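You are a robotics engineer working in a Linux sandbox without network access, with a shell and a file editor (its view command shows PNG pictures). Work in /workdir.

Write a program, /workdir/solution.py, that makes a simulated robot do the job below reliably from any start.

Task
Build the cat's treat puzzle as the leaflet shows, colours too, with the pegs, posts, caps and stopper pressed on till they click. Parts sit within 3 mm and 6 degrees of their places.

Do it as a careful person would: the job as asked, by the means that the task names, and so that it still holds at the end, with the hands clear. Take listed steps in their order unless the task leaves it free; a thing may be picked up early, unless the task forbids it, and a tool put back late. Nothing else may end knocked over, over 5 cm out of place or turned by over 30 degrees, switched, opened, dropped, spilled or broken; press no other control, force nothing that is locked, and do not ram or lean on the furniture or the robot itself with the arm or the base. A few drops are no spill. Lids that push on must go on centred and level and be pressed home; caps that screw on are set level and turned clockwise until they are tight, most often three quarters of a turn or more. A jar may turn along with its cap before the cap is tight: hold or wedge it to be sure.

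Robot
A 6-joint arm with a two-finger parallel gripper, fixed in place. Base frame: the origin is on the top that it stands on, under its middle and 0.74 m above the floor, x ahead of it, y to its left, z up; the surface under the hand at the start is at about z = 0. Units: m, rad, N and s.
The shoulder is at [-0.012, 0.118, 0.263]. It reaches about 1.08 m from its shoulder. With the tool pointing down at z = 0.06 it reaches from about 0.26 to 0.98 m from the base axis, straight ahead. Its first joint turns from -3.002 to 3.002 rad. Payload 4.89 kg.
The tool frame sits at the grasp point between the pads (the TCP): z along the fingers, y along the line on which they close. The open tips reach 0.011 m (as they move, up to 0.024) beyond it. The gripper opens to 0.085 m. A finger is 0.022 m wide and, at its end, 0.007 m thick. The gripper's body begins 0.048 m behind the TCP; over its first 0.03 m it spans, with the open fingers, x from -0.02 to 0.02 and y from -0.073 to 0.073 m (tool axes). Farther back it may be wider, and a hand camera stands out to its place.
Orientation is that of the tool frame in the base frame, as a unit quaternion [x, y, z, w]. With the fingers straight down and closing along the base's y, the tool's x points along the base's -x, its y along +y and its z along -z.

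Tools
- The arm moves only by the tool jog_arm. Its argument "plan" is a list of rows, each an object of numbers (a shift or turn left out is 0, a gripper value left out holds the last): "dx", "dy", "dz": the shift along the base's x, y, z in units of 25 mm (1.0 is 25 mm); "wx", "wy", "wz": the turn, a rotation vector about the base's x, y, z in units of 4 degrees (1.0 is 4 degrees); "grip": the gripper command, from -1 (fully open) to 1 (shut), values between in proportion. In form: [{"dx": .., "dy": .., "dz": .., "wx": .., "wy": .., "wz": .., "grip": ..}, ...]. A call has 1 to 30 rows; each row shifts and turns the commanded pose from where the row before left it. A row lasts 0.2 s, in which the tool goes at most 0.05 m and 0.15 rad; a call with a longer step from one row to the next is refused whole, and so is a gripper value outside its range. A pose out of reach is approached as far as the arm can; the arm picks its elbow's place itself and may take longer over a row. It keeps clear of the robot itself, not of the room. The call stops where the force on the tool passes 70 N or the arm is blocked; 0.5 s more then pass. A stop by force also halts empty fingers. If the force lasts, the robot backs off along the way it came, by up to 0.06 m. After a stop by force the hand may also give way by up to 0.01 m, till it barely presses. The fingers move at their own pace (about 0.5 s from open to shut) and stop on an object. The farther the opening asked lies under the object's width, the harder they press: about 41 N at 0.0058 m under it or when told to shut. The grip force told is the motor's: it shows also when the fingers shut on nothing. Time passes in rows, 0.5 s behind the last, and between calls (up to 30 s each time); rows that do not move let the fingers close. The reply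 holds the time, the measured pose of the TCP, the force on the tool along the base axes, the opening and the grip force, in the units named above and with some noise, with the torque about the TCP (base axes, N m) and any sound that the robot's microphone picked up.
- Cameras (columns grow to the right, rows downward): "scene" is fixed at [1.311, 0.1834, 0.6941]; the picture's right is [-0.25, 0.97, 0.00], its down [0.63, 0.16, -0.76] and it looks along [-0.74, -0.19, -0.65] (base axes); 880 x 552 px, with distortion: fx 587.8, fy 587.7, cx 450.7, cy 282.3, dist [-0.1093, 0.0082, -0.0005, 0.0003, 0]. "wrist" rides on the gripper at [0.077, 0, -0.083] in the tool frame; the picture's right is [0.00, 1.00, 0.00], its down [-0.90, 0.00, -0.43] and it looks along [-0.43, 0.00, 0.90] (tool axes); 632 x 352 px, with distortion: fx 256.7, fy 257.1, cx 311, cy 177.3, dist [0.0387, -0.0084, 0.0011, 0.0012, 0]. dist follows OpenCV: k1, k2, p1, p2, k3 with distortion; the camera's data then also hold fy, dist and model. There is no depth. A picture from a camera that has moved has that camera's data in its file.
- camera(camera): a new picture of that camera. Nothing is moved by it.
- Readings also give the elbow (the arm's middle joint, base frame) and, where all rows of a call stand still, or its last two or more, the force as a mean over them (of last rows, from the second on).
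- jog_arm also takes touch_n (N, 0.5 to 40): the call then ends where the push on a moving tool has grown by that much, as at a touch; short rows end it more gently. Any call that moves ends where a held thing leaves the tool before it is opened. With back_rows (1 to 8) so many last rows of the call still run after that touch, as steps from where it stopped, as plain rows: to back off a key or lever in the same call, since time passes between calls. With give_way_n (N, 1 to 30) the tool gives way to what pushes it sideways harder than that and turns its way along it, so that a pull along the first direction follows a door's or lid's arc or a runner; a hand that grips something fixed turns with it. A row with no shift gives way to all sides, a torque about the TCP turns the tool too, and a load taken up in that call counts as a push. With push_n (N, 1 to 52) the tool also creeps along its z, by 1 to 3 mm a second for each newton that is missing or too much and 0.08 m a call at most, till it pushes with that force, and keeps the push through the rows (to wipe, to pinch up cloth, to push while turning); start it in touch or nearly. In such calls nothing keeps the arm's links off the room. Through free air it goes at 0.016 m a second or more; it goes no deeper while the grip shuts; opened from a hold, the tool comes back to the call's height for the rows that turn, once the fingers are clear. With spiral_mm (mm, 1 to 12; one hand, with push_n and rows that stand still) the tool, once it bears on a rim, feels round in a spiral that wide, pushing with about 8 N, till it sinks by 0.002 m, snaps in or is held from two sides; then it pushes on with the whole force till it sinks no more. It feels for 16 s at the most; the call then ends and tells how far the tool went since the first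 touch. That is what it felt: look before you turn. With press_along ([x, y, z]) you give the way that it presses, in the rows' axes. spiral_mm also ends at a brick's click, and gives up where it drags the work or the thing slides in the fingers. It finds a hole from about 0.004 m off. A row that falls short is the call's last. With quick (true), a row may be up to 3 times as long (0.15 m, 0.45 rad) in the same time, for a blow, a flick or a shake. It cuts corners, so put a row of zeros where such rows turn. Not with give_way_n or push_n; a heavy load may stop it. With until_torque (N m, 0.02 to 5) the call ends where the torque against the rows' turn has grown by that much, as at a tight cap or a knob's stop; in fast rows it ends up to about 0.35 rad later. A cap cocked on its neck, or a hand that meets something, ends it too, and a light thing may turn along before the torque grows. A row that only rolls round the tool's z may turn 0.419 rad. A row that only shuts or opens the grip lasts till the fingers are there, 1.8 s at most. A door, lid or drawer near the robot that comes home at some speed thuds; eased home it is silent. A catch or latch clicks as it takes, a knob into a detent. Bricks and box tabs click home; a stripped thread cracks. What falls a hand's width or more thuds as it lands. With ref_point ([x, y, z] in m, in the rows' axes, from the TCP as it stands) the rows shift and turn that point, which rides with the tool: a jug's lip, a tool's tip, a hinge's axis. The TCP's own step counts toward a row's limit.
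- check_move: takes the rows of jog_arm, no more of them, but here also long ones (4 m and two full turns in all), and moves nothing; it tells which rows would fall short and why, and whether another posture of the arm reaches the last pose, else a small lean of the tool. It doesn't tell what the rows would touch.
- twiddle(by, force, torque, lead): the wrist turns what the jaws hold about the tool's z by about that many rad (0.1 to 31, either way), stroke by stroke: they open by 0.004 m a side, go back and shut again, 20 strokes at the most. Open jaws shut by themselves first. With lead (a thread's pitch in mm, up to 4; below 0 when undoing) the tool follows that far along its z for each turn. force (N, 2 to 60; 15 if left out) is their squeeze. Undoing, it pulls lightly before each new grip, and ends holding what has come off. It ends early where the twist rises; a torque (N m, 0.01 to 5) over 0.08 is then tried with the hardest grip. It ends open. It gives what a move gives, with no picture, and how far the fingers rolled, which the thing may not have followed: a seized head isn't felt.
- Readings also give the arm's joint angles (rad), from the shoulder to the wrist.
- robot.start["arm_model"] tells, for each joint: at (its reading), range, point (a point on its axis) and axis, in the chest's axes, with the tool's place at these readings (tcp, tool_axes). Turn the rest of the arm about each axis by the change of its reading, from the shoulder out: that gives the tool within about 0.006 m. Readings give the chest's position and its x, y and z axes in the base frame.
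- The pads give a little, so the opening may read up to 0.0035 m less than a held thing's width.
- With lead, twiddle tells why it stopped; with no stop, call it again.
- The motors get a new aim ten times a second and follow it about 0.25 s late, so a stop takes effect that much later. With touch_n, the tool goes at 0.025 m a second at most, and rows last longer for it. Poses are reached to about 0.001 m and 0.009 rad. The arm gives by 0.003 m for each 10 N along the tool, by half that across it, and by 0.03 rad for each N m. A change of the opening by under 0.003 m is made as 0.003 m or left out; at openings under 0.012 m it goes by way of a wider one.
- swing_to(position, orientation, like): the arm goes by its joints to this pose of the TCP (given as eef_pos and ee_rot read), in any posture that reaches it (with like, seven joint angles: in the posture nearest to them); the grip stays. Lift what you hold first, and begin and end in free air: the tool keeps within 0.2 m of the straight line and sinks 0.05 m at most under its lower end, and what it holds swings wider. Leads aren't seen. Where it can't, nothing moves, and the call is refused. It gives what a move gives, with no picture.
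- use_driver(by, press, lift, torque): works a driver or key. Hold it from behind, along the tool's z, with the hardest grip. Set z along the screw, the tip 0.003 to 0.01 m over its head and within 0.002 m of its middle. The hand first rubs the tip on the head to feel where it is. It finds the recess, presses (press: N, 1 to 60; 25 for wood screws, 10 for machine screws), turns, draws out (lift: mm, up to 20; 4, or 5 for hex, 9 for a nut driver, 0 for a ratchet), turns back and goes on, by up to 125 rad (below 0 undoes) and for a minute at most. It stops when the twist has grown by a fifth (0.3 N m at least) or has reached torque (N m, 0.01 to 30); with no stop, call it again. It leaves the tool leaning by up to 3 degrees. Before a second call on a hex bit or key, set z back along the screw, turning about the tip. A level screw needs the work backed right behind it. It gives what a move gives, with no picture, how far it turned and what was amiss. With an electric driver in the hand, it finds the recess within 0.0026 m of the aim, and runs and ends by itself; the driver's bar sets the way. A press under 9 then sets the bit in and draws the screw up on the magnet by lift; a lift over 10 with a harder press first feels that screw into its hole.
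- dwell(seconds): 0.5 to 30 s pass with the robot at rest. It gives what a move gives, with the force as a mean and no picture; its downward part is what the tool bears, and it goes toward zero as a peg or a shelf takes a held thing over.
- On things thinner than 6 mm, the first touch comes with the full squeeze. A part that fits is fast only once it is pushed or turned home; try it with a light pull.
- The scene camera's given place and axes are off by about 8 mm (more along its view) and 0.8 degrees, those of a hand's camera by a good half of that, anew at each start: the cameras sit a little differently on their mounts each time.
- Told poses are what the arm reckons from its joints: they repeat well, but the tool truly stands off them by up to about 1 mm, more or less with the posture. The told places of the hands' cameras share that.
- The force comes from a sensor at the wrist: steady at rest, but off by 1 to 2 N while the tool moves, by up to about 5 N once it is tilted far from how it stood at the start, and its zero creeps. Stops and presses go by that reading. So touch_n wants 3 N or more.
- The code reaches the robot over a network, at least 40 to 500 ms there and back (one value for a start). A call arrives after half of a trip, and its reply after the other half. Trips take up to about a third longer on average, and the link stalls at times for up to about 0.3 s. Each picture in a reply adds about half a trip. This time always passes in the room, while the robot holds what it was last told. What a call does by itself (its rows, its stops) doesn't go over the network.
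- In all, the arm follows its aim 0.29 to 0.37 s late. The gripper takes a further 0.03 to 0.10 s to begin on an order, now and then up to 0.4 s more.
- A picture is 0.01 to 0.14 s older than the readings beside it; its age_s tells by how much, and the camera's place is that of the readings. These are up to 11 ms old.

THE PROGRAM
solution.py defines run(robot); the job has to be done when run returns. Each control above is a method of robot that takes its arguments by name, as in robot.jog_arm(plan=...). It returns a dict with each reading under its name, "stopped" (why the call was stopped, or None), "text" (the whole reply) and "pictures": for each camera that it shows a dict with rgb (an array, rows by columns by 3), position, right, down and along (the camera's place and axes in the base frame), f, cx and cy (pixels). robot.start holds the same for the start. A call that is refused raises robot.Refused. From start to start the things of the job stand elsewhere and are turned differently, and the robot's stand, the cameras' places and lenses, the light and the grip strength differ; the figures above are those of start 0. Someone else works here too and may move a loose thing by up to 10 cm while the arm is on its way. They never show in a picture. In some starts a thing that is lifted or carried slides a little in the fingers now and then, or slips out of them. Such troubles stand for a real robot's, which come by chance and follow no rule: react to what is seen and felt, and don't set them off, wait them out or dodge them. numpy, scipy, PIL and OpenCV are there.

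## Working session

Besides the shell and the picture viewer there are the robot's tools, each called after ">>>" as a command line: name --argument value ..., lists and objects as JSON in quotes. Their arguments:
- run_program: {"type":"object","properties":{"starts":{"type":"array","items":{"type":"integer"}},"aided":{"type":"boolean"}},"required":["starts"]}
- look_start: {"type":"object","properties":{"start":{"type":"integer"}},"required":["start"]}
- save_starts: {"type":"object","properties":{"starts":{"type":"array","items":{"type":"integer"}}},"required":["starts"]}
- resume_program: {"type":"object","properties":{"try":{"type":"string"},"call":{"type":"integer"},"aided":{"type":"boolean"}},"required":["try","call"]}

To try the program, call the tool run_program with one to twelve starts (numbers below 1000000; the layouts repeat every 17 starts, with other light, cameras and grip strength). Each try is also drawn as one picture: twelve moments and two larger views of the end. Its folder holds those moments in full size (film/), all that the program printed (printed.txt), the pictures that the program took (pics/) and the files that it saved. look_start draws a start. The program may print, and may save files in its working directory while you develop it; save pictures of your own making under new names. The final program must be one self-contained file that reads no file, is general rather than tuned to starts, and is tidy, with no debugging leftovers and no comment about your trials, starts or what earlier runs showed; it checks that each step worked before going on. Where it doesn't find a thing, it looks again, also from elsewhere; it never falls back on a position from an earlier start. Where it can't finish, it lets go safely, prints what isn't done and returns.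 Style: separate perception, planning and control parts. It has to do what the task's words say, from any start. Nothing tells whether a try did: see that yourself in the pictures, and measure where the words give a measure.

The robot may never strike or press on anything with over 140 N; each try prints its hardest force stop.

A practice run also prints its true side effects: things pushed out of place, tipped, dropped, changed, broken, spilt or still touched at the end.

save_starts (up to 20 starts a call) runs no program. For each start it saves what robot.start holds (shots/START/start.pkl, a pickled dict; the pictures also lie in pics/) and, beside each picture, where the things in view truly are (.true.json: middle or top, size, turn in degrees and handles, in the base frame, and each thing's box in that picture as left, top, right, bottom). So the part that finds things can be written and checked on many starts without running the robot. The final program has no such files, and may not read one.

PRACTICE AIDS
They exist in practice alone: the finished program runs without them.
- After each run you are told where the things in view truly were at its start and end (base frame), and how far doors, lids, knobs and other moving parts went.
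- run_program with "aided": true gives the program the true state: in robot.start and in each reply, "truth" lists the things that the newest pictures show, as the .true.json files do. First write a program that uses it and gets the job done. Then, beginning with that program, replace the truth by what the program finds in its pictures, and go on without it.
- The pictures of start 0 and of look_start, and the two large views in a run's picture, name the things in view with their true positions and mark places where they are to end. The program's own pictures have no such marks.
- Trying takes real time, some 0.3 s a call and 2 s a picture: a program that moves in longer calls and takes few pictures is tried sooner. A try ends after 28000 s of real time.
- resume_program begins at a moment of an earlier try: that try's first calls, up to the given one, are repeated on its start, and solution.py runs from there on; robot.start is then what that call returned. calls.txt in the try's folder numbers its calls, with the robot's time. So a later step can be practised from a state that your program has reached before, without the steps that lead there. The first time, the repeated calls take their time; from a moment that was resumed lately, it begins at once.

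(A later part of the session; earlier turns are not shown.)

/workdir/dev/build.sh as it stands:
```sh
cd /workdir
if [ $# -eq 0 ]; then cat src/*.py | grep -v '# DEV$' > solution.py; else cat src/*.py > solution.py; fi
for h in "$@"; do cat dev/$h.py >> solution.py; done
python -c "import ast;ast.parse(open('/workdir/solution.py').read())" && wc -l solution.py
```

```bash
cd /workdir && cat src/70_survey.py src/40_motion.py
```

```text
# ======================================================================================
# Control: looking for things, and keeping track of them
# ======================================================================================

HIGH = 0.49                     # a height of the wrist camera at which the hand clears everything on the table


class Surveyor:
    def __init__(self, pilot):
        self.pilot, self.hand, self.table = pilot, pilot.hand, pilot.table
        self.leaflet_in_scene = None
        self.last_seen = {}                     # kind of part -> where one was lost
        self.vain_hunts = []                    # the kinds of part that were looked for everywhere, once for each time

    def survey(self):
        """Finds all things; gives the leaflet's steps."""
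        hand = self.hand
        hand.follow([glide(hand.tool, shifted(hand.tool, Z * max(HIGH - 0.09 - hand.tool[2, 3], 0.01)))])
        high, near = self.retried(self.calibrate)
        steps = leaflet_steps(*self.read_leaflet())
        self.map_parts(high, near)
        return steps

    @staticmethod
    def retried(action, times=4):
        for _ in range(times - 1):
            try:
                return action()
            except Setback as setback:
                print(f"{setback}; looking again")
        return action()

    def look_down(self, point, yaws=None):
        return self.pilot.look(eyes_near(np.r_[point[:2], HIGH]), square_grid(0.15, 0.15) + point * (1, 1, 0), yaws)

    def ring_views(self):
        board = self.table.board.pose
        return [v for spot in ((-0.3, -0.1), (-0.3, 0.25), (0.3, 0.25), (0.3, -0.1)) for v in self.look_down(apply(board, (*spot, 0)))]

    def board_guesses(self):
        if self.table.board:
            yield self.table.board.centre
        for guess in find_slab(BOARD, [self.hand.scene_view()], np.array([0.35, 0]), 0.8, count=12)[:3]:
            yield guess.centre
        for bearing in np.array([0, -40, 40, -80, 80, -110, 110]) * DEG:
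            yield 0.6 * np.array([np.cos(bearing), np.sin(bearing), 0])

    def spot_board(self):
        """Finds the board from high above; gives that view."""
        for guess in self.board_guesses():
            for view in self.look_down(guess):
                best = find_slab(BOARD, [view], guess, 0.3)[0]
                print("   board", round(best.score, 2), best.pose[:3, 3] * 1e3, yaw_of(best.pose) / DEG)  # DEV
                if best.score > (0.35 if self.table.seated else 0.45):
                    self.table.board = Thing(BOARD, levelled(best.pose))
                    return view
        raise Setback("the board was not found")

    def calibrate_on(self, views):
        board = calibrate(self.hand.wrist_camera, views, levelled(self.table.board.pose))
        self.table.board = board
        checks = [judged(BOARD, board.pose, [view], self.table.besides(board)) for view in views]
        print("   calibrated", round(board.score, 2), board.pose[:3, 3] * 1e3, self.hand.wrist_camera.mount[:3, 3] / MM, np.array([c.score for c in checks]))  # DEV
        if len(views) < 3 or any(check.score < 0.4 and check.seen > 150 for check in checks):
            raise Setback("the views of the board disagree")

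    def calibrate(self):
        """Finds the board, the leaflet and how the wrist camera sits; gives the high and the near views."""
        hand, table = self.hand, self.table
        hand.wrist_camera = Camera()
        high = [self.spot_board()]
        yaw, way = lean_and_yaw(hand.tool[:3, :3])[1], np.sign(hand.arm.solve([hand.tool])[1][0, 5])
        turns = yaw + way * np.array([75, 150, 225]) * DEG
        for turn in turns:
            high += self.look_down(table.board.centre + rot(Z * turn) @ (-0.08, 0, 0), turn + np.array([0, -0.4, 0.4]))
        self.calibrate_on(high)
        if not table.leaflet:
            self.find_leaflet(high)
        near = []
        for (x, y, z), turn in zip(((-0.12, -0.03, 0.215), (0, -0.07, 0.24), (0.12, -0.03, 0.215)), turns[::-1] - 0.5 * way):
            points = apply(table.board.pose, square_grid(0.06, 0.06) + (x * 0.6, 0, 0.02))
            near += self.pilot.look(eyes_near(apply(table.board.pose, (x, y, z))), points, turn + np.array([0, -0.4, 0.4]))
        self.calibrate_on(high + near)
        return high, near

    def leaflet_guesses(self, views):
        board = self.table.board
        guesses = find_slab(LEAFLET, [self.hand.scene_view()], board.centre, 0.45, others=[board])[:2]
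        guesses += find_slab(LEAFLET, views, board.centre, 0.45, others=[board])[:2] if views else []
        yield from sorted(guesses, key=lambda guess: -guess.score)
        yield from find_slab(LEAFLET, views + self.ring_views(), board.centre, 0.55, others=[board])[:4]

    def find_leaflet(self, views):
        for guess in self.leaflet_guesses(views):
            face = apply(guess.pose, LEAFLET.surface[::260])
            for view in self.pilot.look(eyes_near(apply(guess.pose, (0, -0.2, HIGH))), face):
                best = find_slab(LEAFLET, [view], guess.pose[:3, 3], 0.09, yaw_of(guess.pose) + np.arange(-12, 13, 4) * DEG, count=4)[0]
                print("   leaflet", round(guess.score, 2), round(best.score, 2), best.pose[:3, 3] * 1e3, yaw_of(best.pose) / DEG)  # DEV
                if best.score > 0.45:
                    self.table.leaflet = best
                    self.leaflet_in_scene = self.leaflet_near(best, self.hand.scene_view(), 0.06)
                    balance_white(view.camera, [view], best)
                    return
        raise Setback("the leaflet was not found")

    @staticmethod
    def leaflet_near(leaflet, scene, reach):
        return find_slab(LEAFLET, [scene], leaflet.pose[:3, 3], reach, yaw_of(leaflet.pose) + np.arange(-28, 29, 4) * DEG, count=3)[0]

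    def watch_leaflet(self):
        """Finds the leaflet anew if the fixed camera shows that it has moved."""
        scene, before = self.hand.scene_view(), self.leaflet_in_scene
        here = fit(LEAFLET, before.pose, [scene], stiffness((3, 3, 1), (0.2, 0.2, 1)))
        if here.score < 0.45:
            now = self.leaflet_near(before, scene, 0.13)
            if now.score > max(here.score + 0.15, 0.45) and gap(now.pose, before.pose)[0] > 0.012:
                print("   leaflet moved", round(here.score, 2), round(now.score, 2), (now.pose - before.pose)[:3, 3] * 1e3)  # DEV
                self.table.leaflet.pose = levelled(now.pose @ inverse(before.pose) @ self.table.leaflet.pose)
                self.leaflet_in_scene = now

    def read_leaflet(self):
        for distance, aside, lift in ((0.17, 0, 0.7), (0.2, -0.4, 1.2), (0.2, 0.4, 1.2), (0.26, 0, 0.4), (0.15, 0, 1.5)):
            plan = plan_pose(self.table.leaflet)
            eye = plan[:3, 3] + distance * unit(plan[:3, 2] + aside * plan[:3, 0] + lift * Z)
            for view in self.pilot.look(eyes_near(eye), apply(plan, square_grid(0.05, 0.05))):
                colours = read_plan(view, self.table.leaflet)
                print("   plan", colours)  # DEV
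                if colours:
                    return colours
            self.find_leaflet([])
        raise Setback("the leaflet could not be read")

    def tray_guesses(self, views):
        for extra in (lambda: [], self.ring_views):
            views = views + extra()
            for _ in range(2):
                yield from find_slab(TRAY, views, self.table.board.centre, 0.5, np.arange(0, 180, 4) * DEG, self.table.slabs)[:1]
            yield from find_slab(TRAY, views, self.table.board.centre, 0.5, np.arange(0, 180, 4) * DEG, self.table.slabs)[1:3]

    def map_parts(self, high, near):
        """Finds the trays, and the loose parts on and beside them."""
        table, views = self.table, list(near)
        table.trays, table.loose = [], []
        for guess in self.tray_guesses(high):
            if any(np.linalg.norm(guess.centre - tray.centre) < 0.15 for tray in table.trays):
                continue
            over = self.pilot.look_over(guess.pose)
            if over:
                tray = find_slab(TRAY, over, guess.centre, 0.06, yaw_of(guess.pose) + np.arange(-8, 9, 4) * DEG, count=4)[0]
                print("   tray", round(guess.score, 2), round(tray.score, 2), to_local(table.board.pose, tray.pose[:3, 3]) * 1e3, len(over))  # DEV
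                views += over
                table.trays += [tray] * (tray.score > 0.4)
            if len(table.trays) == 2:
                break
        high.clear()
        centres = [apply(slab.pose, (x, y, 0)) for slab in (table.board, *table.trays) for x in (-0.07, 0.07) for y in (-0.08, 0.08)]
        table.search(views, tiles_near(centres, 0.15), list(KIT))
        print("   parts", [(t.shape.name, round(t.score, 2), round(t.tilt / DEG)) for t in table.loose if t.score < 0.6 or t.tilt > 0.1], "missing", [s.name for s in KIT if table.missing(s)])  # DEV

    def resurvey(self):
        """Finds the board, the trays and the loose parts anew."""
        high = [self.spot_board()]
        for side in (-0.15, 0.15):
            high += self.look_down(apply(self.table.board.pose, (side, 0, 0)))
        self.track(self.table.board, high)
        self.map_parts(high, [])

    def track(self, slab, views, others=()):
        """Fits the board or a tray to new views; tells whether it is still about where it was."""
        others = self.table.besides(slab) + list(others)
        prior = stiffness((1.5, 1.5, 0.15), (0.03, 0.03, 0.6))
        now = fit(slab.shape, levelled(slab.pose), views, prior, others, (7, 5, 3, 2, 1.5))
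        print("      track", slab.shape.name, round(now.score, 2), round(now.seen), (now.pose - slab.pose)[:3, 3] * 1e3, round(wrap(yaw_of(now.pose) - yaw_of(slab.pose)) / DEG, 2))  # DEV
        if now.score > 0.4:
            slab.pose = now.pose
        return now.score > 0.3 or now.seen < 60

    def refresh(self, views, point, target=None):
        """Fits what lies round a point to new views, and drops the parts that are gone from there; gives their kinds."""
        table, gone = self.table, []
        for slab in (table.board, *table.trays):
            if slab.distance(point[None])[0] < 0.06 and not self.track(slab, views):
                print(f"the {slab.shape.name} has moved")
                self.resurvey()
                raise Setback("things have been moved")
        for part in [t for t in table.loose if np.linalg.norm(t.centre - point) < 0.1]:
            showing = views_of(part.centre, views)
            if len(showing) < 2 and part is not target:
                continue
            now = table.refined(part.shape, part.pose, showing, table.besides(part))
            if part is target or now.score < 0.5: print("      refit", part.shape.name, round(now.score, 2), round(now.seen), (now.centre - part.centre) * 1e3, "tilt", round(now.tilt / DEG, 1))  # DEV
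            if now.score > (LIKELY if part is target else SURE):
                part.pose, part.score = now.pose, now.score
            elif part is target or now.score < LOST and now.seen > 80:
                self.lose(part)
                gone.append(part.shape)
        return gone

    def lose(self, part):
        if part in self.table.loose:
            self.table.loose.remove(part)
        self.last_seen[part.shape] = part.centre

    def examine(self, part):
        """Looks closely at a part and round it; gives the views, or None if it is not there."""
        table = self.table
        views = self.pilot.look_round(part.centre, 2 if part.tilt < 5 * DEG else 3, table.besides(part))
        gone = self.refresh(views, part.centre, part)
        known = list(table.loose)
        if gone:
            table.search(views, tiles_near([part.centre], 0.1), gone)
        for found in [t for t in table.loose if t not in known and t.shape is part.shape]:
            if part not in table.loose and found.score > SURE and np.linalg.norm(found.centre - part.centre) < 0.03:
                part.pose, part.score = found.pose, found.score
                table.loose[table.loose.index(found)] = part
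        return views if part in table.loose else None

    def hunt(self, shape):
        """Looks for a missing part: first where one was lost, then farther and farther away."""
        table = self.table
        if self.vain_hunts.count(shape) > 1:
            return False
        origin = self.last_seen.get(shape, table.board.centre) * (1, 1, 0)
        around = [spot for spot in apply(levelled(table.board.pose), lattice((-0.55, -0.3, 0), (0.55, 0.3, 0), 0.26))
                  if 0.2 < np.linalg.norm(spot[:2] - self.hand.arm.shoulder[:2]) < 1.0 and table.leaflet.distance(spot[None])[0] > 0.03]
        for spot in [origin] + sorted(around, key=lambda spot: np.linalg.norm(spot - origin)):
            known = list(table.loose)
            views = self.pilot.look_over(flat_pose(*spot, yaw_of(table.board.pose) + len(self.vain_hunts) * np.pi / 4))
            self.refresh(views, spot)
            table.search(views, tiles_near([spot], 0.15), [shape])
            print("   hunt", shape.name, spot, [(round(t.score, 2), t.centre * 1e3, round(t.tilt / DEG)) for t in table.loose if t not in known])  # DEV
            for part in [t for t in table.loose if t not in known]:
                if part.score < SURE:
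                    self.examine(part)
            if any(t.shape is shape and t not in known for t in table.loose):
                return True
        self.vain_hunts.append(shape)
        return False

    def find_spots(self, point):
        """Free spots on the trays, those on the nearer tray first."""
        spots = []
        for tray in sorted(self.table.trays, key=lambda tray: np.linalg.norm(tray.centre - point)):
            views = self.pilot.look_over(tray.pose, ((0, -1), (0, 1))) if len(spots) < 2 else []
            spots += free_spots(self.table, tray, views) if views else []
        return spots

# ======================================================================================
# Planning: the arm, clearances and paths
# ======================================================================================

DOWN = np.diag([-1.0, 1.0, -1.0])                   # fingers down, closing along the base's y
WIDE = 0.085
CAMERA_PLACE = np.array([0.077, 0.0, -0.0825])       # the wrist camera in the tool frame
CAMERA_AXES = rot(Y * -25.4 * DEG) @ np.c_[Y, -X, Z]
ROW_SHIFT, ROW_TURN = 0.045, 0.14
CRUISE = 0.12                                       # the hand travels over this height, above any loose part


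class Arm:
    """Closed-form kinematics of the arm in its elbow-up posture, and its links as balls."""

    def __init__(self, model, chest):
        points, axes = np.array(model["point"]) + chest, np.array(model["axis"])
        self.shoulder = points[0]
        lateral = axes[1]
        in_plane = points - np.outer((points - self.shoulder) @ lateral, lateral)
        self.upper = np.linalg.norm(in_plane[3] - in_plane[1])
        self.fore = np.linalg.norm(in_plane[4] - in_plane[3])
        self.offset = (points[6] - self.shoulder) @ lateral
        self.wrist = (points[6] - points[5]) @ -axes[5]
        self.hand = (np.array(model["tcp"]) + chest - points[5]) @ axes[6]
        self.range = np.array(model["range"])[[0, 1, 3, 4, 5, 6]] + (0.13, -0.13)

    def solve(self, poses):
        """For each tool pose: whether it is in reach, the joint angles, and the links' balls (x, y, z, radius)."""
        poses = np.asarray(poses)
        x, z = poses[:, :3, 0], poses[:, :3, 2]
        hub = poses[:, :3, 3] - self.hand * z - self.shoulder
        radius = np.hypot(hub[:, 0], hub[:, 1])
        pan = np.arctan2(hub[:, 1], hub[:, 0]) - np.arcsin(np.minimum(self.offset / radius, 1))
        out = np.c_[np.cos(pan), np.sin(pan), 0 * pan]
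        side = np.cross(Z, out)
        link = unit(np.cross(z, side))
        knee = hub - self.wrist * link
        reach, height = (knee * out).sum(axis=1), knee[:, 2]
        cosine = (reach ** 2 + height ** 2 - self.upper ** 2 - self.fore ** 2) / (2 * self.upper * self.fore)
        elbow = np.arccos(np.clip(cosine, -1, 1))
        lift = np.arctan2(reach, height) - np.arctan2(self.fore * np.sin(elbow), self.upper + self.fore * np.cos(elbow))
        pitch = lift + elbow - np.arctan2(-link[:, 2], (link * out).sum(axis=1))
        swivel = np.arccos(np.clip((z * side).sum(axis=1), -1, 1))
        roll = np.arctan2(-(x * np.cross(z, link)).sum(axis=1), -(x * link).sum(axis=1))
        joints = np.c_[pan, lift, elbow, pitch, swivel, roll]
        fine = ((joints > self.range[:, 0]) & (joints < self.range[:, 1])).all(axis=1)
        fine &= (radius > self.offset + 0.03) & (np.abs(np.cos(swivel)) < 0.94)
        bend = self.upper * (np.sin(lift)[:, None] * out + np.cos(lift)[:, None] * Z)
        links = [(0.138 * side, 0.138 * side + bend, 0.058, 12), (bend + 0.007 * side, knee - 0.127 * side, 0.05, 10),
                 (knee - 0.16 * side, knee, 0.046, 5), (knee - 0.025 * link, hub, 0.046, 4),
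                 (hub - 0.025 * z, hub + 0.08 * z, 0.046, 4)]
        balls = [np.c_[self.shoulder + a + t * (b - a), np.full(len(poses), r)]
                 for a, b, r, count in links for t in np.linspace(0, 1, count)]
        return fine, joints, np.stack(balls, axis=1)


@functools.lru_cache(maxsize=None)
def hand_cloud(opening):
    """Points on the hand's edges and faces in the tool frame."""
    points = []
    for low, high in hand_boxes(opening):
        counts = np.ceil((high - low) / (0.006 if high[2] > 0 else 0.012)).astype(int) + 1
        index = np.indices(counts).reshape(3, -1).T
        points.append((low + index / (counts - 1) * (high - low))[((index == 0) | (index == counts - 1)).any(axis=1)])
    return np.concatenate(points)


class Room:
    """The things on the table as obstacles to the arm."""

    def __init__(self, arm, things):
        self.arm, self.things = arm, things
        self.parts = [t for t in things if isinstance(t.shape, PartShape)]
        self.slabs = [t for t in things if isinstance(t.shape, SlabShape)]
        self.tall = [t for t in self.slabs if t.shape is LEAFLET]

    def arm_room(self, poses):
        """Least gap between the links and what stands tall, or the hand and the arm; -1 out of reach."""
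        fine, _, balls = self.arm.solve(poses)
        room = (balls[..., 2] - balls[..., 3] - 0.07).min(axis=1)
        for thing in self.tall:
            room = np.minimum(room, (thing.distance(balls[:, 3:, :3]) - balls[:, 3:, 3]).min(axis=1))
        for low, high in STAND:
            room = np.minimum(room, (box_distance(balls[:, 22:, :3], low, high) - balls[:, 22:, 3]).min(axis=1))
        for thing in [t for t in self.parts if t.centre[2] + t.shape.radius > 0.08]:
            between = np.linalg.norm(balls[:, 22:, :3] - thing.centre, axis=2) - balls[:, 22:, 3]
            room = np.minimum(room, between.min(axis=1) - thing.shape.radius + 0.01)
        room = np.minimum(room, (np.linalg.norm(balls[..., :2] - POLE, axis=2) - balls[..., 3] - POLE_RADIUS).min(axis=1))
        lens = (np.asarray(poses) @ np.r_[CAMERA_PLACE - 0.016 * Z, 1])[:, None, :3]
        outer = np.concatenate([balls[:, 27:], np.concatenate([lens, np.full((len(lens), 1, 1), 0.025)], axis=2)], axis=1)
        for inner, rest in ((balls[:, :12], outer), (balls[:, 12:22], outer[:, -2:])):
            between = np.linalg.norm(inner[:, :, None, :3] - rest[:, None, :, :3], axis=3)
            room = np.minimum(room, (between - inner[:, :, None, 3] - rest[:, None, :, 3]).min(axis=(1, 2)) + 0.01)
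        return np.where(fine, room, -1.0)

    def arm_passes(self, poses, ends):
        """Whether the arm can follow some poses on the way between two, near which it may have less room."""
        away = np.array([[gap(T, end) for end in ends] for T in poses]) @ (0.4, 0.03)
        need = np.minimum(0.012, (self.arm_room(ends) - 0.003 + away / 8).min(axis=1))
        return np.abs(np.diff(self.arm.solve(poses)[1], axis=0)).max(initial=0) < 0.6 and (self.arm_room(poses) >= need)[1:].all()

    def hand_room(self, tool, opening, enough=0.03):
        """Least gaps between the hand and the parts, and between the hand and what they rest on or beside."""
        points = apply(tool, hand_cloud(round(opening, 3)))
        low = points[:, 2].min()
        ground = min([low, enough] + [t.distance(points).min() for t in (self.slabs if low < 0.025 + enough else self.tall)])
        if np.hypot(*tool[:2, 3]) < 0.5:
            ground = min([ground] + [box_distance(points, a, b).min() - 0.005 for a, b in STAND])
        boxes, room = hand_boxes(opening)[:, :, None], enough
        for part in self.parts if low < 0.125 + enough else ():
            if box_distance(to_local(tool, part.centre), boxes[:, 0], boxes[:, 1]).min() < part.shape.radius + room:
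                skin = apply(inverse(tool) @ part.pose, part.shape.skin)
                room = min(room, box_distance(skin, boxes[:, 0], boxes[:, 1]).min())
        return room, ground

    def load_room(self, load, enough=0.03):
        """Least gap between a carried part and everything else."""
        points = apply(load.pose, load.shape.skin)
        near = [t for t in self.parts if np.linalg.norm(t.centre - load.centre) < t.shape.radius + load.shape.radius + enough]
        return min([points[:, 2].min(), enough] + [t.distance(points).min() for t in self.slabs + near])

    def free_room(self, tool, opening, load=None):
        """Least gap around the hand and its load (a Thing given in the tool frame)."""
        room = min(self.hand_room(tool, opening))
        return min(room, self.load_room(Thing(load.shape, tool @ load.pose))) if load else room


def lean_and_yaw(R):
    """Splits a tool orientation into its lean from pointing down (a rotation vector) and its yaw."""
    lean = swing(-Z, R[:, 2])
    return rotvec(lean), yaw_of(lean.T @ R @ DOWN)


def tool_rotation(yaw, lean=(0, 0, 0)):
    return rot(lean) @ rot(Z * yaw) @ DOWN


def glide(start, goal, laps=0, pivot=None, pace=1.0):
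    """Poses from start to goal, a row apart, straight or round a pivot; the yaw may go the long way round."""
    (lean0, yaw0), (lean1, yaw1) = lean_and_yaw(start[:3, :3]), lean_and_yaw(goal[:3, :3])
    turn = wrap(yaw1 - yaw0) + 2 * np.pi * laps

    def between(count):
        t = np.linspace(0, 1, count + 1)[:, None]
        places = start[:3, 3] + t * (goal[:3, 3] - start[:3, 3])
        if pivot is not None:
            a, b = (np.log(complex(*(T[:2, 3] - pivot[:2]))) for T in (start, goal))
            arc = np.exp(a + t[:, 0] * (b - a))
            places[:, :2] = np.c_[arc.real, arc.imag] + pivot[:2]
        return places, Rotation.from_rotvec(lean0 + t * (lean1 - lean0)) * Rotation.from_rotvec((yaw0 + t * turn) * Z)

    places, turns = between(60)
    effort = max(np.linalg.norm(np.diff(places, axis=0), axis=1).max() / ROW_SHIFT,
                 (turns[1:] * turns[:-1].inv()).magnitude().max() / ROW_TURN)
    places, turns = between(int(np.ceil(60 * effort / pace - 0.001)))
    return [pose(place, R @ DOWN) for place, R in zip(places[1:], turns.as_matrix()[1:])]


def lowest_point(tool, opening, load=None):
    """Height of the lowest point of the hand and its load."""
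    low = (hand_cloud(round(opening, 3)) @ tool[2, :3]).min() + tool[2, 3]
    return min(low, apply(tool @ load.pose, load.shape.skin)[:, 2].min()) if load else low


def over_parts(tool, opening, load=None):
    """The pose raised, if need be, so that the hand and its load clear all parts."""
    return shifted(tool, Z * max(CRUISE - lowest_point(tool, opening, load), 0))


def laps_between(arm, start, goal):
    """The whole turns to add to the short change of yaw between two poses, so that the wrist stays in its range."""
    roll = arm.solve([start, goal])[1][:, [0, 5]] @ (1, -1)
    return round((roll[1] - roll[0] - wrap(lean_and_yaw(goal[:3, :3])[1] - lean_and_yaw(start[:3, :3])[1])) / (2 * np.pi))


def plan_path(room, start, goal, opening, load=None, margin=0.015):
    """Legs (lists of poses) of a clear way between two poses that are over all parts; None if there is none."""
    ends = np.array([start, goal])
    hand_ends = np.array([room.free_room(T, opening, load) for T in ends])
    if room.arm_room(ends)[1] < 0 or hand_ends[1] < 0:
        return None

    def is_clear(leg, first):
        away = np.array([[gap(T, end) for end in ends] for T in [first] + leg]) @ (0.4, 0.03)
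        needs = np.minimum(margin, (hand_ends - 0.002 + away / 8).min(axis=1))
        return room.arm_passes(np.array([first] + leg), ends) and all(
            lowest_point(T, opening, load) > CRUISE - 0.005 and room.free_room(T, opening, load) >= need
            for T, need in zip(leg, needs[1:]))

    def eased(T):
        """The pose moved toward the middle of the arm's reach."""
        outward = (T[:3, 3] - room.arm.shoulder) * (1, 1, 0)
        return shifted(T, unit(unit(outward) + 0.3 * X) * 0.6 - outward)

    laps = laps_between(room.arm, start, goal)
    lows = [lowest_point(T, opening, load) for T in ends]
    for detour, level in itertools.product((False, True), CRUISE + np.array([0, 0.015, 0.04, 0.08, 0.12, 0.17, 0.22, 0.28])):
        a, b = (shifted(T, Z * max(level - low, 0)) for T, low in zip(ends, lows))
        c, d = (eased(a), eased(b)) if detour else (a, b)
        outer = [(glide(p, q), p) for p, q in ((start, a), (a, c), (d, b), (b, goal))]
        if all(is_clear(*leg) for leg in outer):
            for pivot in (None, room.arm.shoulder):
                cross = glide(c, d, laps, pivot)
                if is_clear(cross, c):
                    return [leg for leg in (outer[0][0], outer[1][0], cross, outer[2][0], outer[3][0]) if leg]
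    return None


def travel(arm, start, goals):
    """A rough count of the rows from a pose to each of several."""
    joints = arm.solve(np.array([start, *goals]))[1]
    shift = np.linalg.norm(np.array(goals)[:, :3, 3] - start[:3, 3], axis=1)
    return np.maximum(shift / ROW_SHIFT, np.abs(joints[1:, 3:] - joints[0, 3:]).max(axis=1) / ROW_TURN)


def eyes_near(eye):
    """Places for the wrist camera at and near one, with their costs."""
    dodges = [rise * Z for rise in (0, 0.025, 0.05, 0.08, 0.12)]
    dodges += [sign * far * a + 0.02 * Z for a in (X, Y) for sign in (1, -1) for far in (0.05, 0.11)]
    return [(eye + dodge, 12 * np.linalg.norm(dodge)) for dodge in dodges]


def eyes_round(point, things, earlier):
    """Places for the wrist camera round a point, with costs that favour a near, free sight unlike some earlier ones."""
    eyes = []
    for (out, up), turn in itertools.product(((0.11, 0.215), (0.06, 0.23), (0.18, 0.22), (0.13, 0.3)), range(0, 360, 30)):
        eye = np.r_[point[:2], up] + rot(Z * turn * DEG) @ X * out
        apart = min([angle_between(eye - point, e - point) for e in earlier] + [np.pi])
        hidden = any(t.hides(point[None], eye)[0] for t in things)
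        eyes.append((eye, 12 * np.linalg.norm(eye - point) + 5 * ramp(apart, 45 * DEG, 0) + 3 * hidden))
    return eyes


def view_poses(room, start, eyes, points, yaws=None):
    """Tool poses that put the wrist camera at one of some places and show the points beside the fingers, best first."""
    if yaws is None:
        yaws = lean_and_yaw(start[:3, :3])[1] + np.arange(12) * 30 * DEG
    options = list(itertools.product(eyes, [tool_rotation(yaw) for yaw in yaws], (0.0, 0.2, 0.55)))
    places, cost = np.array([eye[0] for eye, _, _ in options]), np.array([eye[1] for eye, _, _ in options])
    R, slack = np.array([option[1] for option in options]), np.array([option[2] for option in options])
    aim, sight = R @ CAMERA_AXES @ unit((0, -0.17, 1)), unit(points.mean(axis=0) - places)
    turn = np.maximum(np.arccos(np.clip((aim * sight).sum(axis=1), -1, 1)) - slack, 0)
    R = Rotation.from_rotvec(unit(np.cross(aim, sight)) * turn[:, None]).as_matrix() @ R
    seen = (points - places[:, None]) @ R @ CAMERA_AXES
    u, v = (seen[..., k] / np.maximum(seen[..., 2], 1e-3) for k in (0, 1))
    shown = (np.abs(u) < 1.05) & (v > -0.6) & (v < np.where(np.abs(u) < 0.27, 0.55, 0.09))
    poses = np.array([pose(place - r @ CAMERA_PLACE, r) for place, r in zip(places, R)])
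    cost += 6 * (1 - shown.mean(axis=1)) + np.arccos(np.clip(-R[:, 2, 2], -1, 1)) + 0.04 * travel(room.arm, start, poses)
    cost[room.arm_room(poses) < 0.015] = np.inf
    for k in np.argsort(cost)[:np.isfinite(cost).sum()]:
        if lowest_point(poses[k], WIDE) > CRUISE and room.free_room(poses[k], WIDE) > 0.018:
            yield poses[k]
```

```bash
cd /workdir && sh dev/build.sh hook && cat dev/t_plan.py && cat dev/hook.py && cat dev/lib.py | head -90
```

```text
2626 solution.py
exec(open('/workdir/dev/t_find.py').read().split("if __name__")[0])
SH={s.name:s for s in KIT}
for run in sys.argv[1:]:
    V,tb,T=table_of(run);L=load_log(run);r=L[0][2];arm=Arm(r['arm_model'],np.array(r['chest position']))
    tb.loose=[Thing(SH[n],p) for n,p in pickle.load(open(run+'/found.pkl','rb'))]
    start=V[-1].tool;print('==',run)
    for step in leaflet_steps(['red','yellow','blue'],['orange','teal','orange','teal','orange','teal']):
        todo=list(step)
        for part in sorted([p for p in tb.loose if any(pl.shape is p.shape for pl in step)],key=lambda p:-p.tilt):
            tb.loose.remove(part);room=Room(arm,tb.parts+tb.slabs);t0=time.time()
            st=next(plan_pickups(room,start,part,home_goals(tb,part,todo)),None);how='direct'
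            if st is None:
                how='PARK';tr=max(tb.trays,key=lambda t:min([np.linalg.norm(t.centre-p.centre) for p in tb.loose]+[1]))
                st=next(plan_pickups(room,start,part,parking_goals(part.shape,[apply(tr.pose,(0,0,.018))])),None)
            if st is None: print('  NONE',part.shape.name,round(part.tilt/DEG),'%.1fs'%(time.time()-t0))
            else:
                G=inverse(st.part.pose)@st.tool;end=st.goal.pose@G
                if part.tilt>.1 or st.cost>3.5 or how!='direct' or os.environ.get('ALL'): print('  ',how,part.shape.name,'tilt',round(part.tilt/DEG),'cost %.1f'%st.cost,'w',st.pinch.width,'open',round(st.opening*1e3),'tip',apply(G,Z*tip_reach(st.pinch.width*MM))*1e3,'lean',round(angle_between(st.tool[:3,2],-Z)/DEG),round(angle_between(end[:3,2],-Z)/DEG),'camup',st.tool[2,0]>0,st.goal.place and st.goal.place.spot,'%.1fs'%(time.time()-t0))
            pl=st.goal.place if st and st.goal.place else [p for p in todo if p.shape is part.shape][0]
            todo.remove(pl);tb.seated.append(pl)


import pickle, time, traceback
class Recorder:
    def __init__(self, robot):
        self.robot, self.Refused, self.start = robot, robot.Refused, robot.start
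        self.file, self.count, self.waited, self.t0 = open("log.pkl", "wb"), 0, 0.0, time.time()
        self.save("start", {}, robot.start)
    def save(self, name, args, reply):
        if isinstance(reply, dict):
            reply = dict(reply)
            reply["pictures"] = {c: {**p, "rgb": cv2.imencode(".png", p["rgb"], [cv2.IMWRITE_PNG_COMPRESSION, 1])[1]} for c, p in (reply.get("pictures") or {}).items()}
        pickle.dump((name, args, reply), self.file); self.file.flush()
    def __getattr__(self, name):
        def call(**args):
            t = time.time(); self.count += 1
            try:
                reply = getattr(self.robot, name)(**args)
            except self.robot.Refused as e:
                self.save(name, args, "refused " + str(e)); print("REFUSED", name, e); raise
            self.waited += time.time() - t
            self.save(name, args, reply)
            return reply
        return call
_run, _print = run, print
def run(robot):
    global print
    rec = Recorder(robot)
    trace = open("trace.txt", "w")
    def print(*a):
        _print(f"[{rec.count}]", *a, flush=True, file=trace)
        if str(a[0]).startswith(("not done", "the puzzle", "giving")): _print(str(a[0])[:60])
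    np.set_printoptions(suppress=True, linewidth=160, precision=2)
    try:
        _run(rec)
    except Exception:
        _print(traceback.format_exc()[-500:]); _print(traceback.format_exc(), file=trace, flush=True)
    _print(f"calls {rec.count} real {time.time()-rec.t0:.0f}s waited {rec.waited:.0f}s began {time.strftime('%H:%M:%S', time.gmtime(rec.t0))}")
import glob,pickle,json,sys,time,os
for _f in sorted(glob.glob('/workdir/src/*.py')): exec(compile(open(_f).read(),_f,'exec'))
np.set_printoptions(suppress=True,linewidth=160,precision=2)
def draw(view,things,k=1,others=()):
    im=cv2.resize(view.rgb[:,:,::-1],None,fx=k,fy=k,interpolation=cv2.INTER_CUBIC)
    for t in things:
        P,tg,w=t.shape.visible_edges(to_local(t.pose,view.eye));P,uv,n=projected(view,t.pose,P,tg)
        if not len(P): continue
        ok=view.unhidden(P,[o for o in others if o is not t])
        for q,ww in zip(uv[ok],w[ok]): cv2.circle(im,(int((q[0]+.5)*k),int((q[1]+.5)*k)),0 if k<2 else 1,(255,0,255) if ww==1 else (255,255,0),-1)
    return im
def grid(ims,cols,out='/workdir/dev/z.png'):
    h=max(i.shape[0] for i in ims);w=max(i.shape[1] for i in ims)
    ims=[np.pad(i,((0,h-i.shape[0]),(0,w-i.shape[1]),(0,0))) for i in ims]
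    while len(ims)%cols: ims.append(np.zeros_like(ims[0]))
    cv2.imwrite(out,np.vstack([np.hstack(ims[i:i+cols]) for i in range(0,len(ims),cols)]))
def label(im,s):
    im=np.ascontiguousarray(im);cv2.putText(im,str(s),(3,13),0,0.45,(0,0,0),3);cv2.putText(im,str(s),(3,13),0,0.45,(255,255,255),1);return im
def truth(s): return json.load(open(f'/workdir/shots/{s%17}/pics/000_scene.true.json'))['things']
def load_log(path):
    if os.path.isdir(path): path+='/log.pkl'
    out=[]
    with open(path,'rb') as f:
        while True:
            try: out.append(pickle.load(f))
            except Exception: return out
def decoded(reply):
    return {**reply,'pictures':{c:{**p,'rgb':cv2.imdecode(p['rgb'],1)} for c,p in reply['pictures'].items()}}
class EndOfLog(BaseException): pass
class Replay:
    class Refused(Exception): pass
    def __init__(s,path,until=None): s.log=load_log(path)[:until]; s.start=decoded(s.log[0][2]); s.count=0
    def __getattr__(s,name):
        def call(**a):
            s.count+=1
            if s.count>=len(s.log) or s.log[s.count][0]!=name: raise EndOfLog(f'{s.count} {name}')
            r=s.log[s.count][2]
            if isinstance(r,str): raise s.Refused(r)
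            return decoded(r)
        return call
def rundir(n): return glob.glob(f'/workdir/runs/{int(n):03d}_*')[0]
NAMES={'treat cup':CUP,'red cup cover':COVERS['red'],'yellow cup cover':COVERS['yellow'],'blue cup cover':COVERS['blue'],'wavy fence':FENCE,'treat tube':TUBE,'tall peg':PEGS['orange'],'short peg':PEGS['teal'],'forked post':POST,'tube stopper':STOPPER,'post cap':CAP}
def log_views(L,cam,which='wrist'):
    out=[];r0=L[0][2]
    for i,(n,a,r) in enumerate(L):
        if isinstance(r,str): continue
        if 'eef_pos' in r: r0=r
        if n=='camera' and which in r['pictures']:
            T=pose(r0['eef_pos'],Rotation.from_quat(r0['ee_rot']).as_matrix())
            v=View(decoded(r)['pictures'][which],cam,*((T,round(r0['width'],4)) if which=='wrist' else ()));v.call=i;v.truth=r.get('truth');out.append(v)
    return out
def merged_truth(L):
    out=[]
    for n,a,r in L:
        for t in (r.get('truth') or []) if isinstance(r,dict) else []:
            if not any(o['name']==t['name'] and np.linalg.norm(np.subtract(o['centre'],t['centre']))<.004 for o in out): out.append(t)
    return out
def load_set(run):
    L=load_log(run);cam=Camera();cam.mount,P=pickle.load(open(run+'/set.pkl','rb'));cam.calibrated=True
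    return log_views(L,cam),[Thing(s,p) for s,p in zip((BOARD,LEAFLET,TRAY,TRAY),P)],[t for t in merged_truth(L) if t['name'] in NAMES]
def crops(p,V,others=(),text='',n=4,size=200,dots=True):
    out=[]
    for v in views_of(p.centre,V,n):
        c=v.project(p.centre);h=max(p.shape.radius*1.4,.03)*v.K[0,0]/to_local(v.pose,p.centre)[2];k=size/2/h
        M=np.array([[k,0,size/2-k*c[0]],[0,k,size/2-k*c[1]]]);im=cv2.warpAffine(v.rgb[:,:,::-1].copy(),M,(size,size),flags=cv2.INTER_CUBIC)
        P,tg,w=p.shape.visible_edges(to_local(p.pose,v.eye));P,uv,_=projected(v,p.pose,P,tg);ok=v.unhidden(P,others)
        for q,ww in zip(uv[ok]@M[:,:2].T+M[:,2],w[ok]):
            if dots: cv2.circle(im,(int(round(q[0])),int(round(q[1]))),1,(255,0,255) if ww==1 else (255,255,0),-1)
        out.append(im)
    out+=[np.zeros((size,size,3),np.uint8)]*(n-len(out));out[0]=label(out[0],text);return out
```

```bash
cd /workdir && cat src/30_finding.py
```

```text
# ======================================================================================
# Perception: the leaflet, and finding the parts
# ======================================================================================

def balance_white(camera, views, leaflet):
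    """Takes the camera's colour cast from the leaflet's paper."""
    points = apply(leaflet.pose @ LEAFLET.frame, square_grid(0.14, 0.01) * (1.4, 1, 1))
    pixels = np.concatenate([sample(v.rgb, v.project(points)[None])[0][v.shows(points)] for v in views]).astype(float)
    pixels = pixels[pixels.max(axis=1) < 250]
    if len(pixels) > 100:
        paper = pixels[pixels.sum(axis=1) >= np.percentile(pixels.sum(axis=1), 60)]
        camera.gains = np.clip(np.median(paper.mean(axis=1, keepdims=True) / paper, axis=0), 0.8, 1.25).astype(np.float32)
        for view in views:
            view.cache.clear()


def plan_pose(leaflet):
    return leaflet.pose @ LEAFLET.frame @ pose(np.r_[PLAN_CENTRE, 3] * MM)


def read_plan(view, leaflet):
    """The colours that the leaflet's plan shows at the wells and at the peg holes; None if they are not clear."""
    guess = plan_pose(leaflet)
    shifts = square_grid(0.03, 0.002) @ guess[:3, :3].T
    prior = stiffness((10, 10, 3), (1, 2, 1), guess[:3, :3])
    fits = [fit(PLAN, T, [view], prior) for _, T in peaks(sweep(PLAN, [guess], shifts, [view], 2.0), [guess], shifts, 4, 0.005)]
    plan = max(fits, key=lambda thing: thing.score)

    def colours_at(places, radius, colours):
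        patches = [apply(plan.pose, square_grid(radius, radius / 2) + np.r_[place, 0] * PLAN_SCALE * MM) for place in places]
        likeness = np.array([[sample(view.hue(c), view.project(p)[None])[0].mean() * view.shows(p).all() for c in colours]
                             for p in patches])
        return [colours[k] for k in likeness.argmax(axis=1)], likeness.max(axis=1).min()

    (covers, cover_clarity), (pegs, peg_clarity) = colours_at(WELLS, 4 * MM, list(COVERS)), colours_at(PEG_HOLES, MM, list(PEGS))
    counts_agree = sorted(covers) == sorted(COVERS) and all(pegs.count(c) == KIT[shape] for c, shape in PEGS.items())
    return (covers, pegs) if plan.score > 0.5 and counts_agree and min(cover_clarity, peg_clarity) > 0.15 else None


TILE, STEP = 0.08, 0.004
SURE, LIKELY, LOST = 0.55, 0.42, 0.3        # scores at which a part is taken at once, taken at all, given up
SUNK = {POST: 14 * MM, FENCE: 12 * MM, STOPPER: 7 * MM, **dict.fromkeys(PEGS.values(), 12 * MM)}   # in a tray's holes


@functools.lru_cache(maxsize=None)
def attitudes(shape, stage):
    """Poses of a part with its middle over the origin and its lowest point at z = 0: upright, lying or any other."""
    tilts = ((0,), (90, 180), (25, 50, 70, 135) if shape.is_round else (25, 55, 135))[stage]
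    rolls = (0,) if shape.is_round or stage == 0 else (0, 90) if stage == 1 else (0, 45, 90, 135)
    count = 2 * int(np.ceil(np.pi * shape.radius / 0.008))
    poses = []
    for tilt, roll in itertools.product(tilts, rolls):
        for k in range(count if tilt % 180 else 0 if roll else 1 if shape.is_round else count // 2):
            R = rot(Z * 2 * np.pi * k / count) @ rot(Y * tilt * DEG) @ rot(Z * roll * DEG)
            poses.append(pose(np.r_[-(R @ shape.centre)[:2], -shape.lowest(R)], R))
    return poses


def overlap(a, b):
    """Whether two parts take up the same room."""
    if np.linalg.norm(a.centre - b.centre) > a.shape.radius + b.shape.radius:
        return False
    return any((one.distance(apply(other.pose, other.shape.skin)) < -1.2 * MM).mean() > 0.06 for one, other in ((a, b), (b, a))) \
        or np.linalg.norm(a.centre - b.centre) < 0.012


def views_of(point, views, count=5):
    """The nearest views that show a point."""
    showing = [v for v in views if v.shows(point[None])[0]]
    return sorted(showing, key=lambda v: np.linalg.norm(v.eye - point))[:count]


class Table:
    """What is known to be on the table."""

    def __init__(self):
        self.board = self.leaflet = None
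        self.trays, self.loose = [], []
        self.seated = []                    # the places that are filled

    @property
    def slabs(self):
        return [t for t in (self.board, self.leaflet, *self.trays) if t]

    @property
    def parts(self):
        return self.loose + [self.home(place) for place in self.seated]

    def besides(self, part):
        """What may hide a part."""
        return [t for t in self.parts + self.slabs if t is not part]

    def missing(self, shape):
        return KIT[shape] - sum(t.shape is shape for t in self.parts)

    def home(self, place):
        return Thing(place.shape, self.board.pose @ place.pose)

    def in_the_way(self, place):
        """The loose parts that would hinder a part's being lowered into a place."""
        way = np.concatenate([apply(self.home(place).pose, place.shape.skin) + Z * rise for rise in (0.008, 0.02, 0.035)])
        return [t for t in self.loose if t.distance(way).min() < 1.5 * MM]

    def ground(self, points):
        """Height of the table, tray or board under each point."""
        height = np.zeros(len(points))
        for slab in (self.board, *self.trays):
            inside = (np.abs(to_local(slab.pose, points)[:, :2]) < slab.shape.high[:2]).all(axis=1)
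            height[inside] = slab.pose[2, 3] + slab.shape.high[2]
        return height

    def settled(self, shape, T, views, others, reaches=(6, 4, 3, 2, 1.5)):
        """A part fitted to the views; one that nearly rests on the ground or stands in a hole is set exactly so."""
        part = fit(shape, T, views, LOOSE, others, reaches)
        rest = shape.rests[np.abs(shape.rests - part.tilt).argmin()]
        if abs(part.tilt - rest) > 10 * DEG:
            return part
        R = rot(unit(np.cross(Z, part.pose[:3, 2])) * (rest - part.tilt)) @ part.pose[:3, :3]
        level = pose(part.centre - R @ shape.centre, R)
        drops = level[2, 3] + shape.lowest(R) - self.ground(part.centre[None])[0] + np.array([0, 0 if rest else SUNK.get(shape, 0)])
        drop = drops[np.abs(drops).argmin()]
        if abs(drop) > 6 * MM:
            return part
        resting = fit(shape, shifted(level, -drop * Z), views, stiffness((10, 10, 0.15), (0.05, 0.05, 20)), others, (4, 3, 2, 1.5))
        return resting if resting.score > part.score - 0.06 or abs(drop) < 2 * MM and abs(part.tilt - rest) < 4 * DEG else part

    def refined(self, shape, T, views, others):
        """The best fit of a part near a pose, or turned over from it."""
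        part = self.settled(shape, T, views, others)
        if shape not in (CUP, CAP) or part.score < LOST:
            return part
        turns = [X * np.pi] + ([Y * np.pi / 2, Y * -np.pi / 2] if shape is CAP else [])
        fits = [part] + [self.settled(shape, nudged(part.pose, np.r_[0, 0, 0, part.pose[:3, :3] @ turn], shape.centre), views, others, (3, 2, 1.5))
                         for turn in turns]
        return max(fits, key=lambda t: t.evidence * (1 - 0.03 * t.tilt))

    def rests(self, part):
        """Whether a part is borne by something, or stands in a hole."""
        skin = apply(part.pose, part.shape.skin)
        above = (skin[:, 2] - self.ground(skin)).min()
        borne = above < 4 * MM or any(t.distance(skin).min() < 3 * MM for t in self.parts if t is not part)
        return borne and skin[:, 2].min() > -4 * MM and (self.leaflet.distance(skin) > -2 * MM).all()

    def _guesses(self, shape, stage, views, tiles):
        guesses = []
        for tile in tiles:
            near = views_of(tile + 0.03 * Z, views, 4)
            if len(near) < 2:
                continue
            shifts = square_grid(TILE / 2, STEP)
            shifts[:, 2] = self.ground(shifts + tile)
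            pixels = [v.project(shifts + tile + np.array([0.005, 0.015, 0.03])[:, None, None] * Z) for v in near]
            keep = np.mean([sample(v.activity, uv) for v, uv in zip(near, pixels)], axis=0).max(axis=0) > 0.5
            if shape.colour:
                tint = np.mean([sample(v.tint(shape.colour), uv) for v, uv in zip(near, pixels)], axis=0).max(axis=0)
                keep &= ndimage.maximum_filter(tint.reshape(round(np.sqrt(len(tint))), -1), 5).ravel() > 0.4
            shifts = shifts[keep]
            drops = ((0, SUNK.get(shape, 0)), (0,), (0, 9 * MM, 18 * MM))[stage]
            shifts = np.unique(np.concatenate([shifts - drop * Z for drop in drops]), axis=0)
            shifts = shifts[shifts[:, 2] > -2 * MM]
            if len(shifts):
                poses = [shifted(T, tile) for T in attitudes(shape, stage)]
                guesses += peaks(sweep(shape, poses, shifts, near, 2.5), poses, shifts, 2 + 2 * stage, 0.012)
        return sorted(guesses, key=lambda guess: -guess[0])

    def search(self, views, tiles, shapes):
        """Looks for the missing parts of some kinds in squares of the table: upright first, then in any pose."""
        candidates = []
        for stage, least in ((0, SURE), (1, SURE), (2, LIKELY)):
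            wanted, parts = [s for s in shapes if self.missing(s) > 0], self.parts
            bodies = [apply(t.pose, t.shape.skin) for t in parts] + [apply(self.leaflet.pose, LEAFLET.surface[::20])]
            for view in views if wanted else ():
                view.disregard(bodies + [corners(*box) for box in STAND], [self.board, *self.trays])
            for shape in wanted:
                guesses = (T for _, T in self._guesses(shape, stage, views, tiles)
                           if not any(overlap(Thing(shape, T), t) for t in parts))
                for T in itertools.islice(guesses, 3 * self.missing(shape) + 3 + 4 * stage):
                    candidates.append(self.refined(shape, T, views_of(apply(T, shape.centre), views), self.besides(None)))
            for part in sorted(candidates, key=lambda t: -t.evidence):
                if part.score > least and self.missing(part.shape) > 0 and self.rests(part) \
                        and not any(overlap(part, t) for t in self.parts):
                    self.loose.append(part)


def levelled(T):
    return flat_pose(T[0, 3], T[1, 3], 0, yaw_of(T))


def fit_load(load, view):
    """The part between the pads (a Thing in the tool frame) as a view shows it, also if it has slid or swung.

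    One view does not tell how far off the part is, so a slide is taken to go downward as far as the view allows."""
    shape, start, line = load.shape, view.tool @ load.pose, view.tool[:3, 1]
    across, down = unit(np.cross(line, apply(start, shape.centre) - view.eye)), line * line[2] - Z
    slide = unit(across + 6 * down * (down @ across))
    axes = np.c_[slide, line, np.cross(slide, line)]
    pivot = to_local(start, apply(view.tool, Z * (tip_reach(view.opening) - 6 * MM)))
    shifts = np.outer(np.arange(-20, 21) * MM, slide)

    def best_of(turns, prior):
        poses = [nudged(start, np.r_[0, 0, 0, line * turn * DEG], pivot) for turn in turns]
        guesses = [start] + [T for _, T in peaks(sweep(shape, poses, shifts, [view], 2.5), poses, shifts, 3, 0.003)]
        return max((fit(shape, T, [view], prior, shaded=True) for T in guesses),
                   key=lambda t: t.score - 8 * np.linalg.norm(t.centre - apply(start, shape.centre)))

    slid = best_of([0], stiffness((2, 0.15, 0.15), (0.1, 0.4, 0.1), axes))
    swung = best_of(range(-40, 41, 4), stiffness((2, 0.15, 0.15), (0.1, 5, 0.1), axes))
    print("      load", round(slid.score, 2), to_local(view.tool, slid.centre) * 1e3 - load.centre * 1e3, "| swung", round(swung.score, 2), to_local(view.tool, swung.centre) * 1e3 - load.centre * 1e3, round(rotvec(swung.pose[:3, :3] @ start[:3, :3].T) @ line / DEG, 1), round(slid.seen))  # DEV
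    best = swung if swung.score > 1.35 * slid.score + 0.1 else slid
    return Thing(shape, inverse(view.tool) @ best.pose, best.score)


def free_spots(table, tray, views, count=3):
    """Spots on a tray that look plain and have room round them, the best first."""
    for view in views:
        view.disregard([], [table.board, *table.trays])
    spots = apply(tray.pose, lattice(TRAY.high * (-1, -1, 1) + (0.045, 0.045, 0), TRAY.high - (0.045, 0.045, 0), 0.01))
    around = spots[:, None] + square_grid(0.014, 0.014)
    busy = np.mean([sample(v.activity, v.project(around), outside=UNSEEN).mean(axis=1) for v in views], axis=0)
    room = np.min([t.distance(spots + 0.02 * Z) for t in table.parts] + [np.full(len(spots), 0.1)], axis=0)
    cost, chosen = busy + ramp(room, 0.1, 0.03), []
    for k in np.argsort(cost):
        if room[k] > 0.035 and all(np.linalg.norm(spots[k] - spot) > 0.05 for spot in chosen):
            chosen.append(spots[k])
    return chosen[:count]


def tiles_near(centres, reach):
    """The middles of the squares that come within a reach of any of some points."""
    middle = np.round(np.mean(centres, axis=0) / TILE) * TILE * (1, 1, 0)
    tiles = square_grid(np.ptp(centres, axis=0).max() + reach + 2 * TILE, TILE) + middle
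    return tiles[np.linalg.norm(tiles[:, None, :2] - np.array(centres)[:, :2], axis=2).min(axis=1) < reach + TILE / 2]
```

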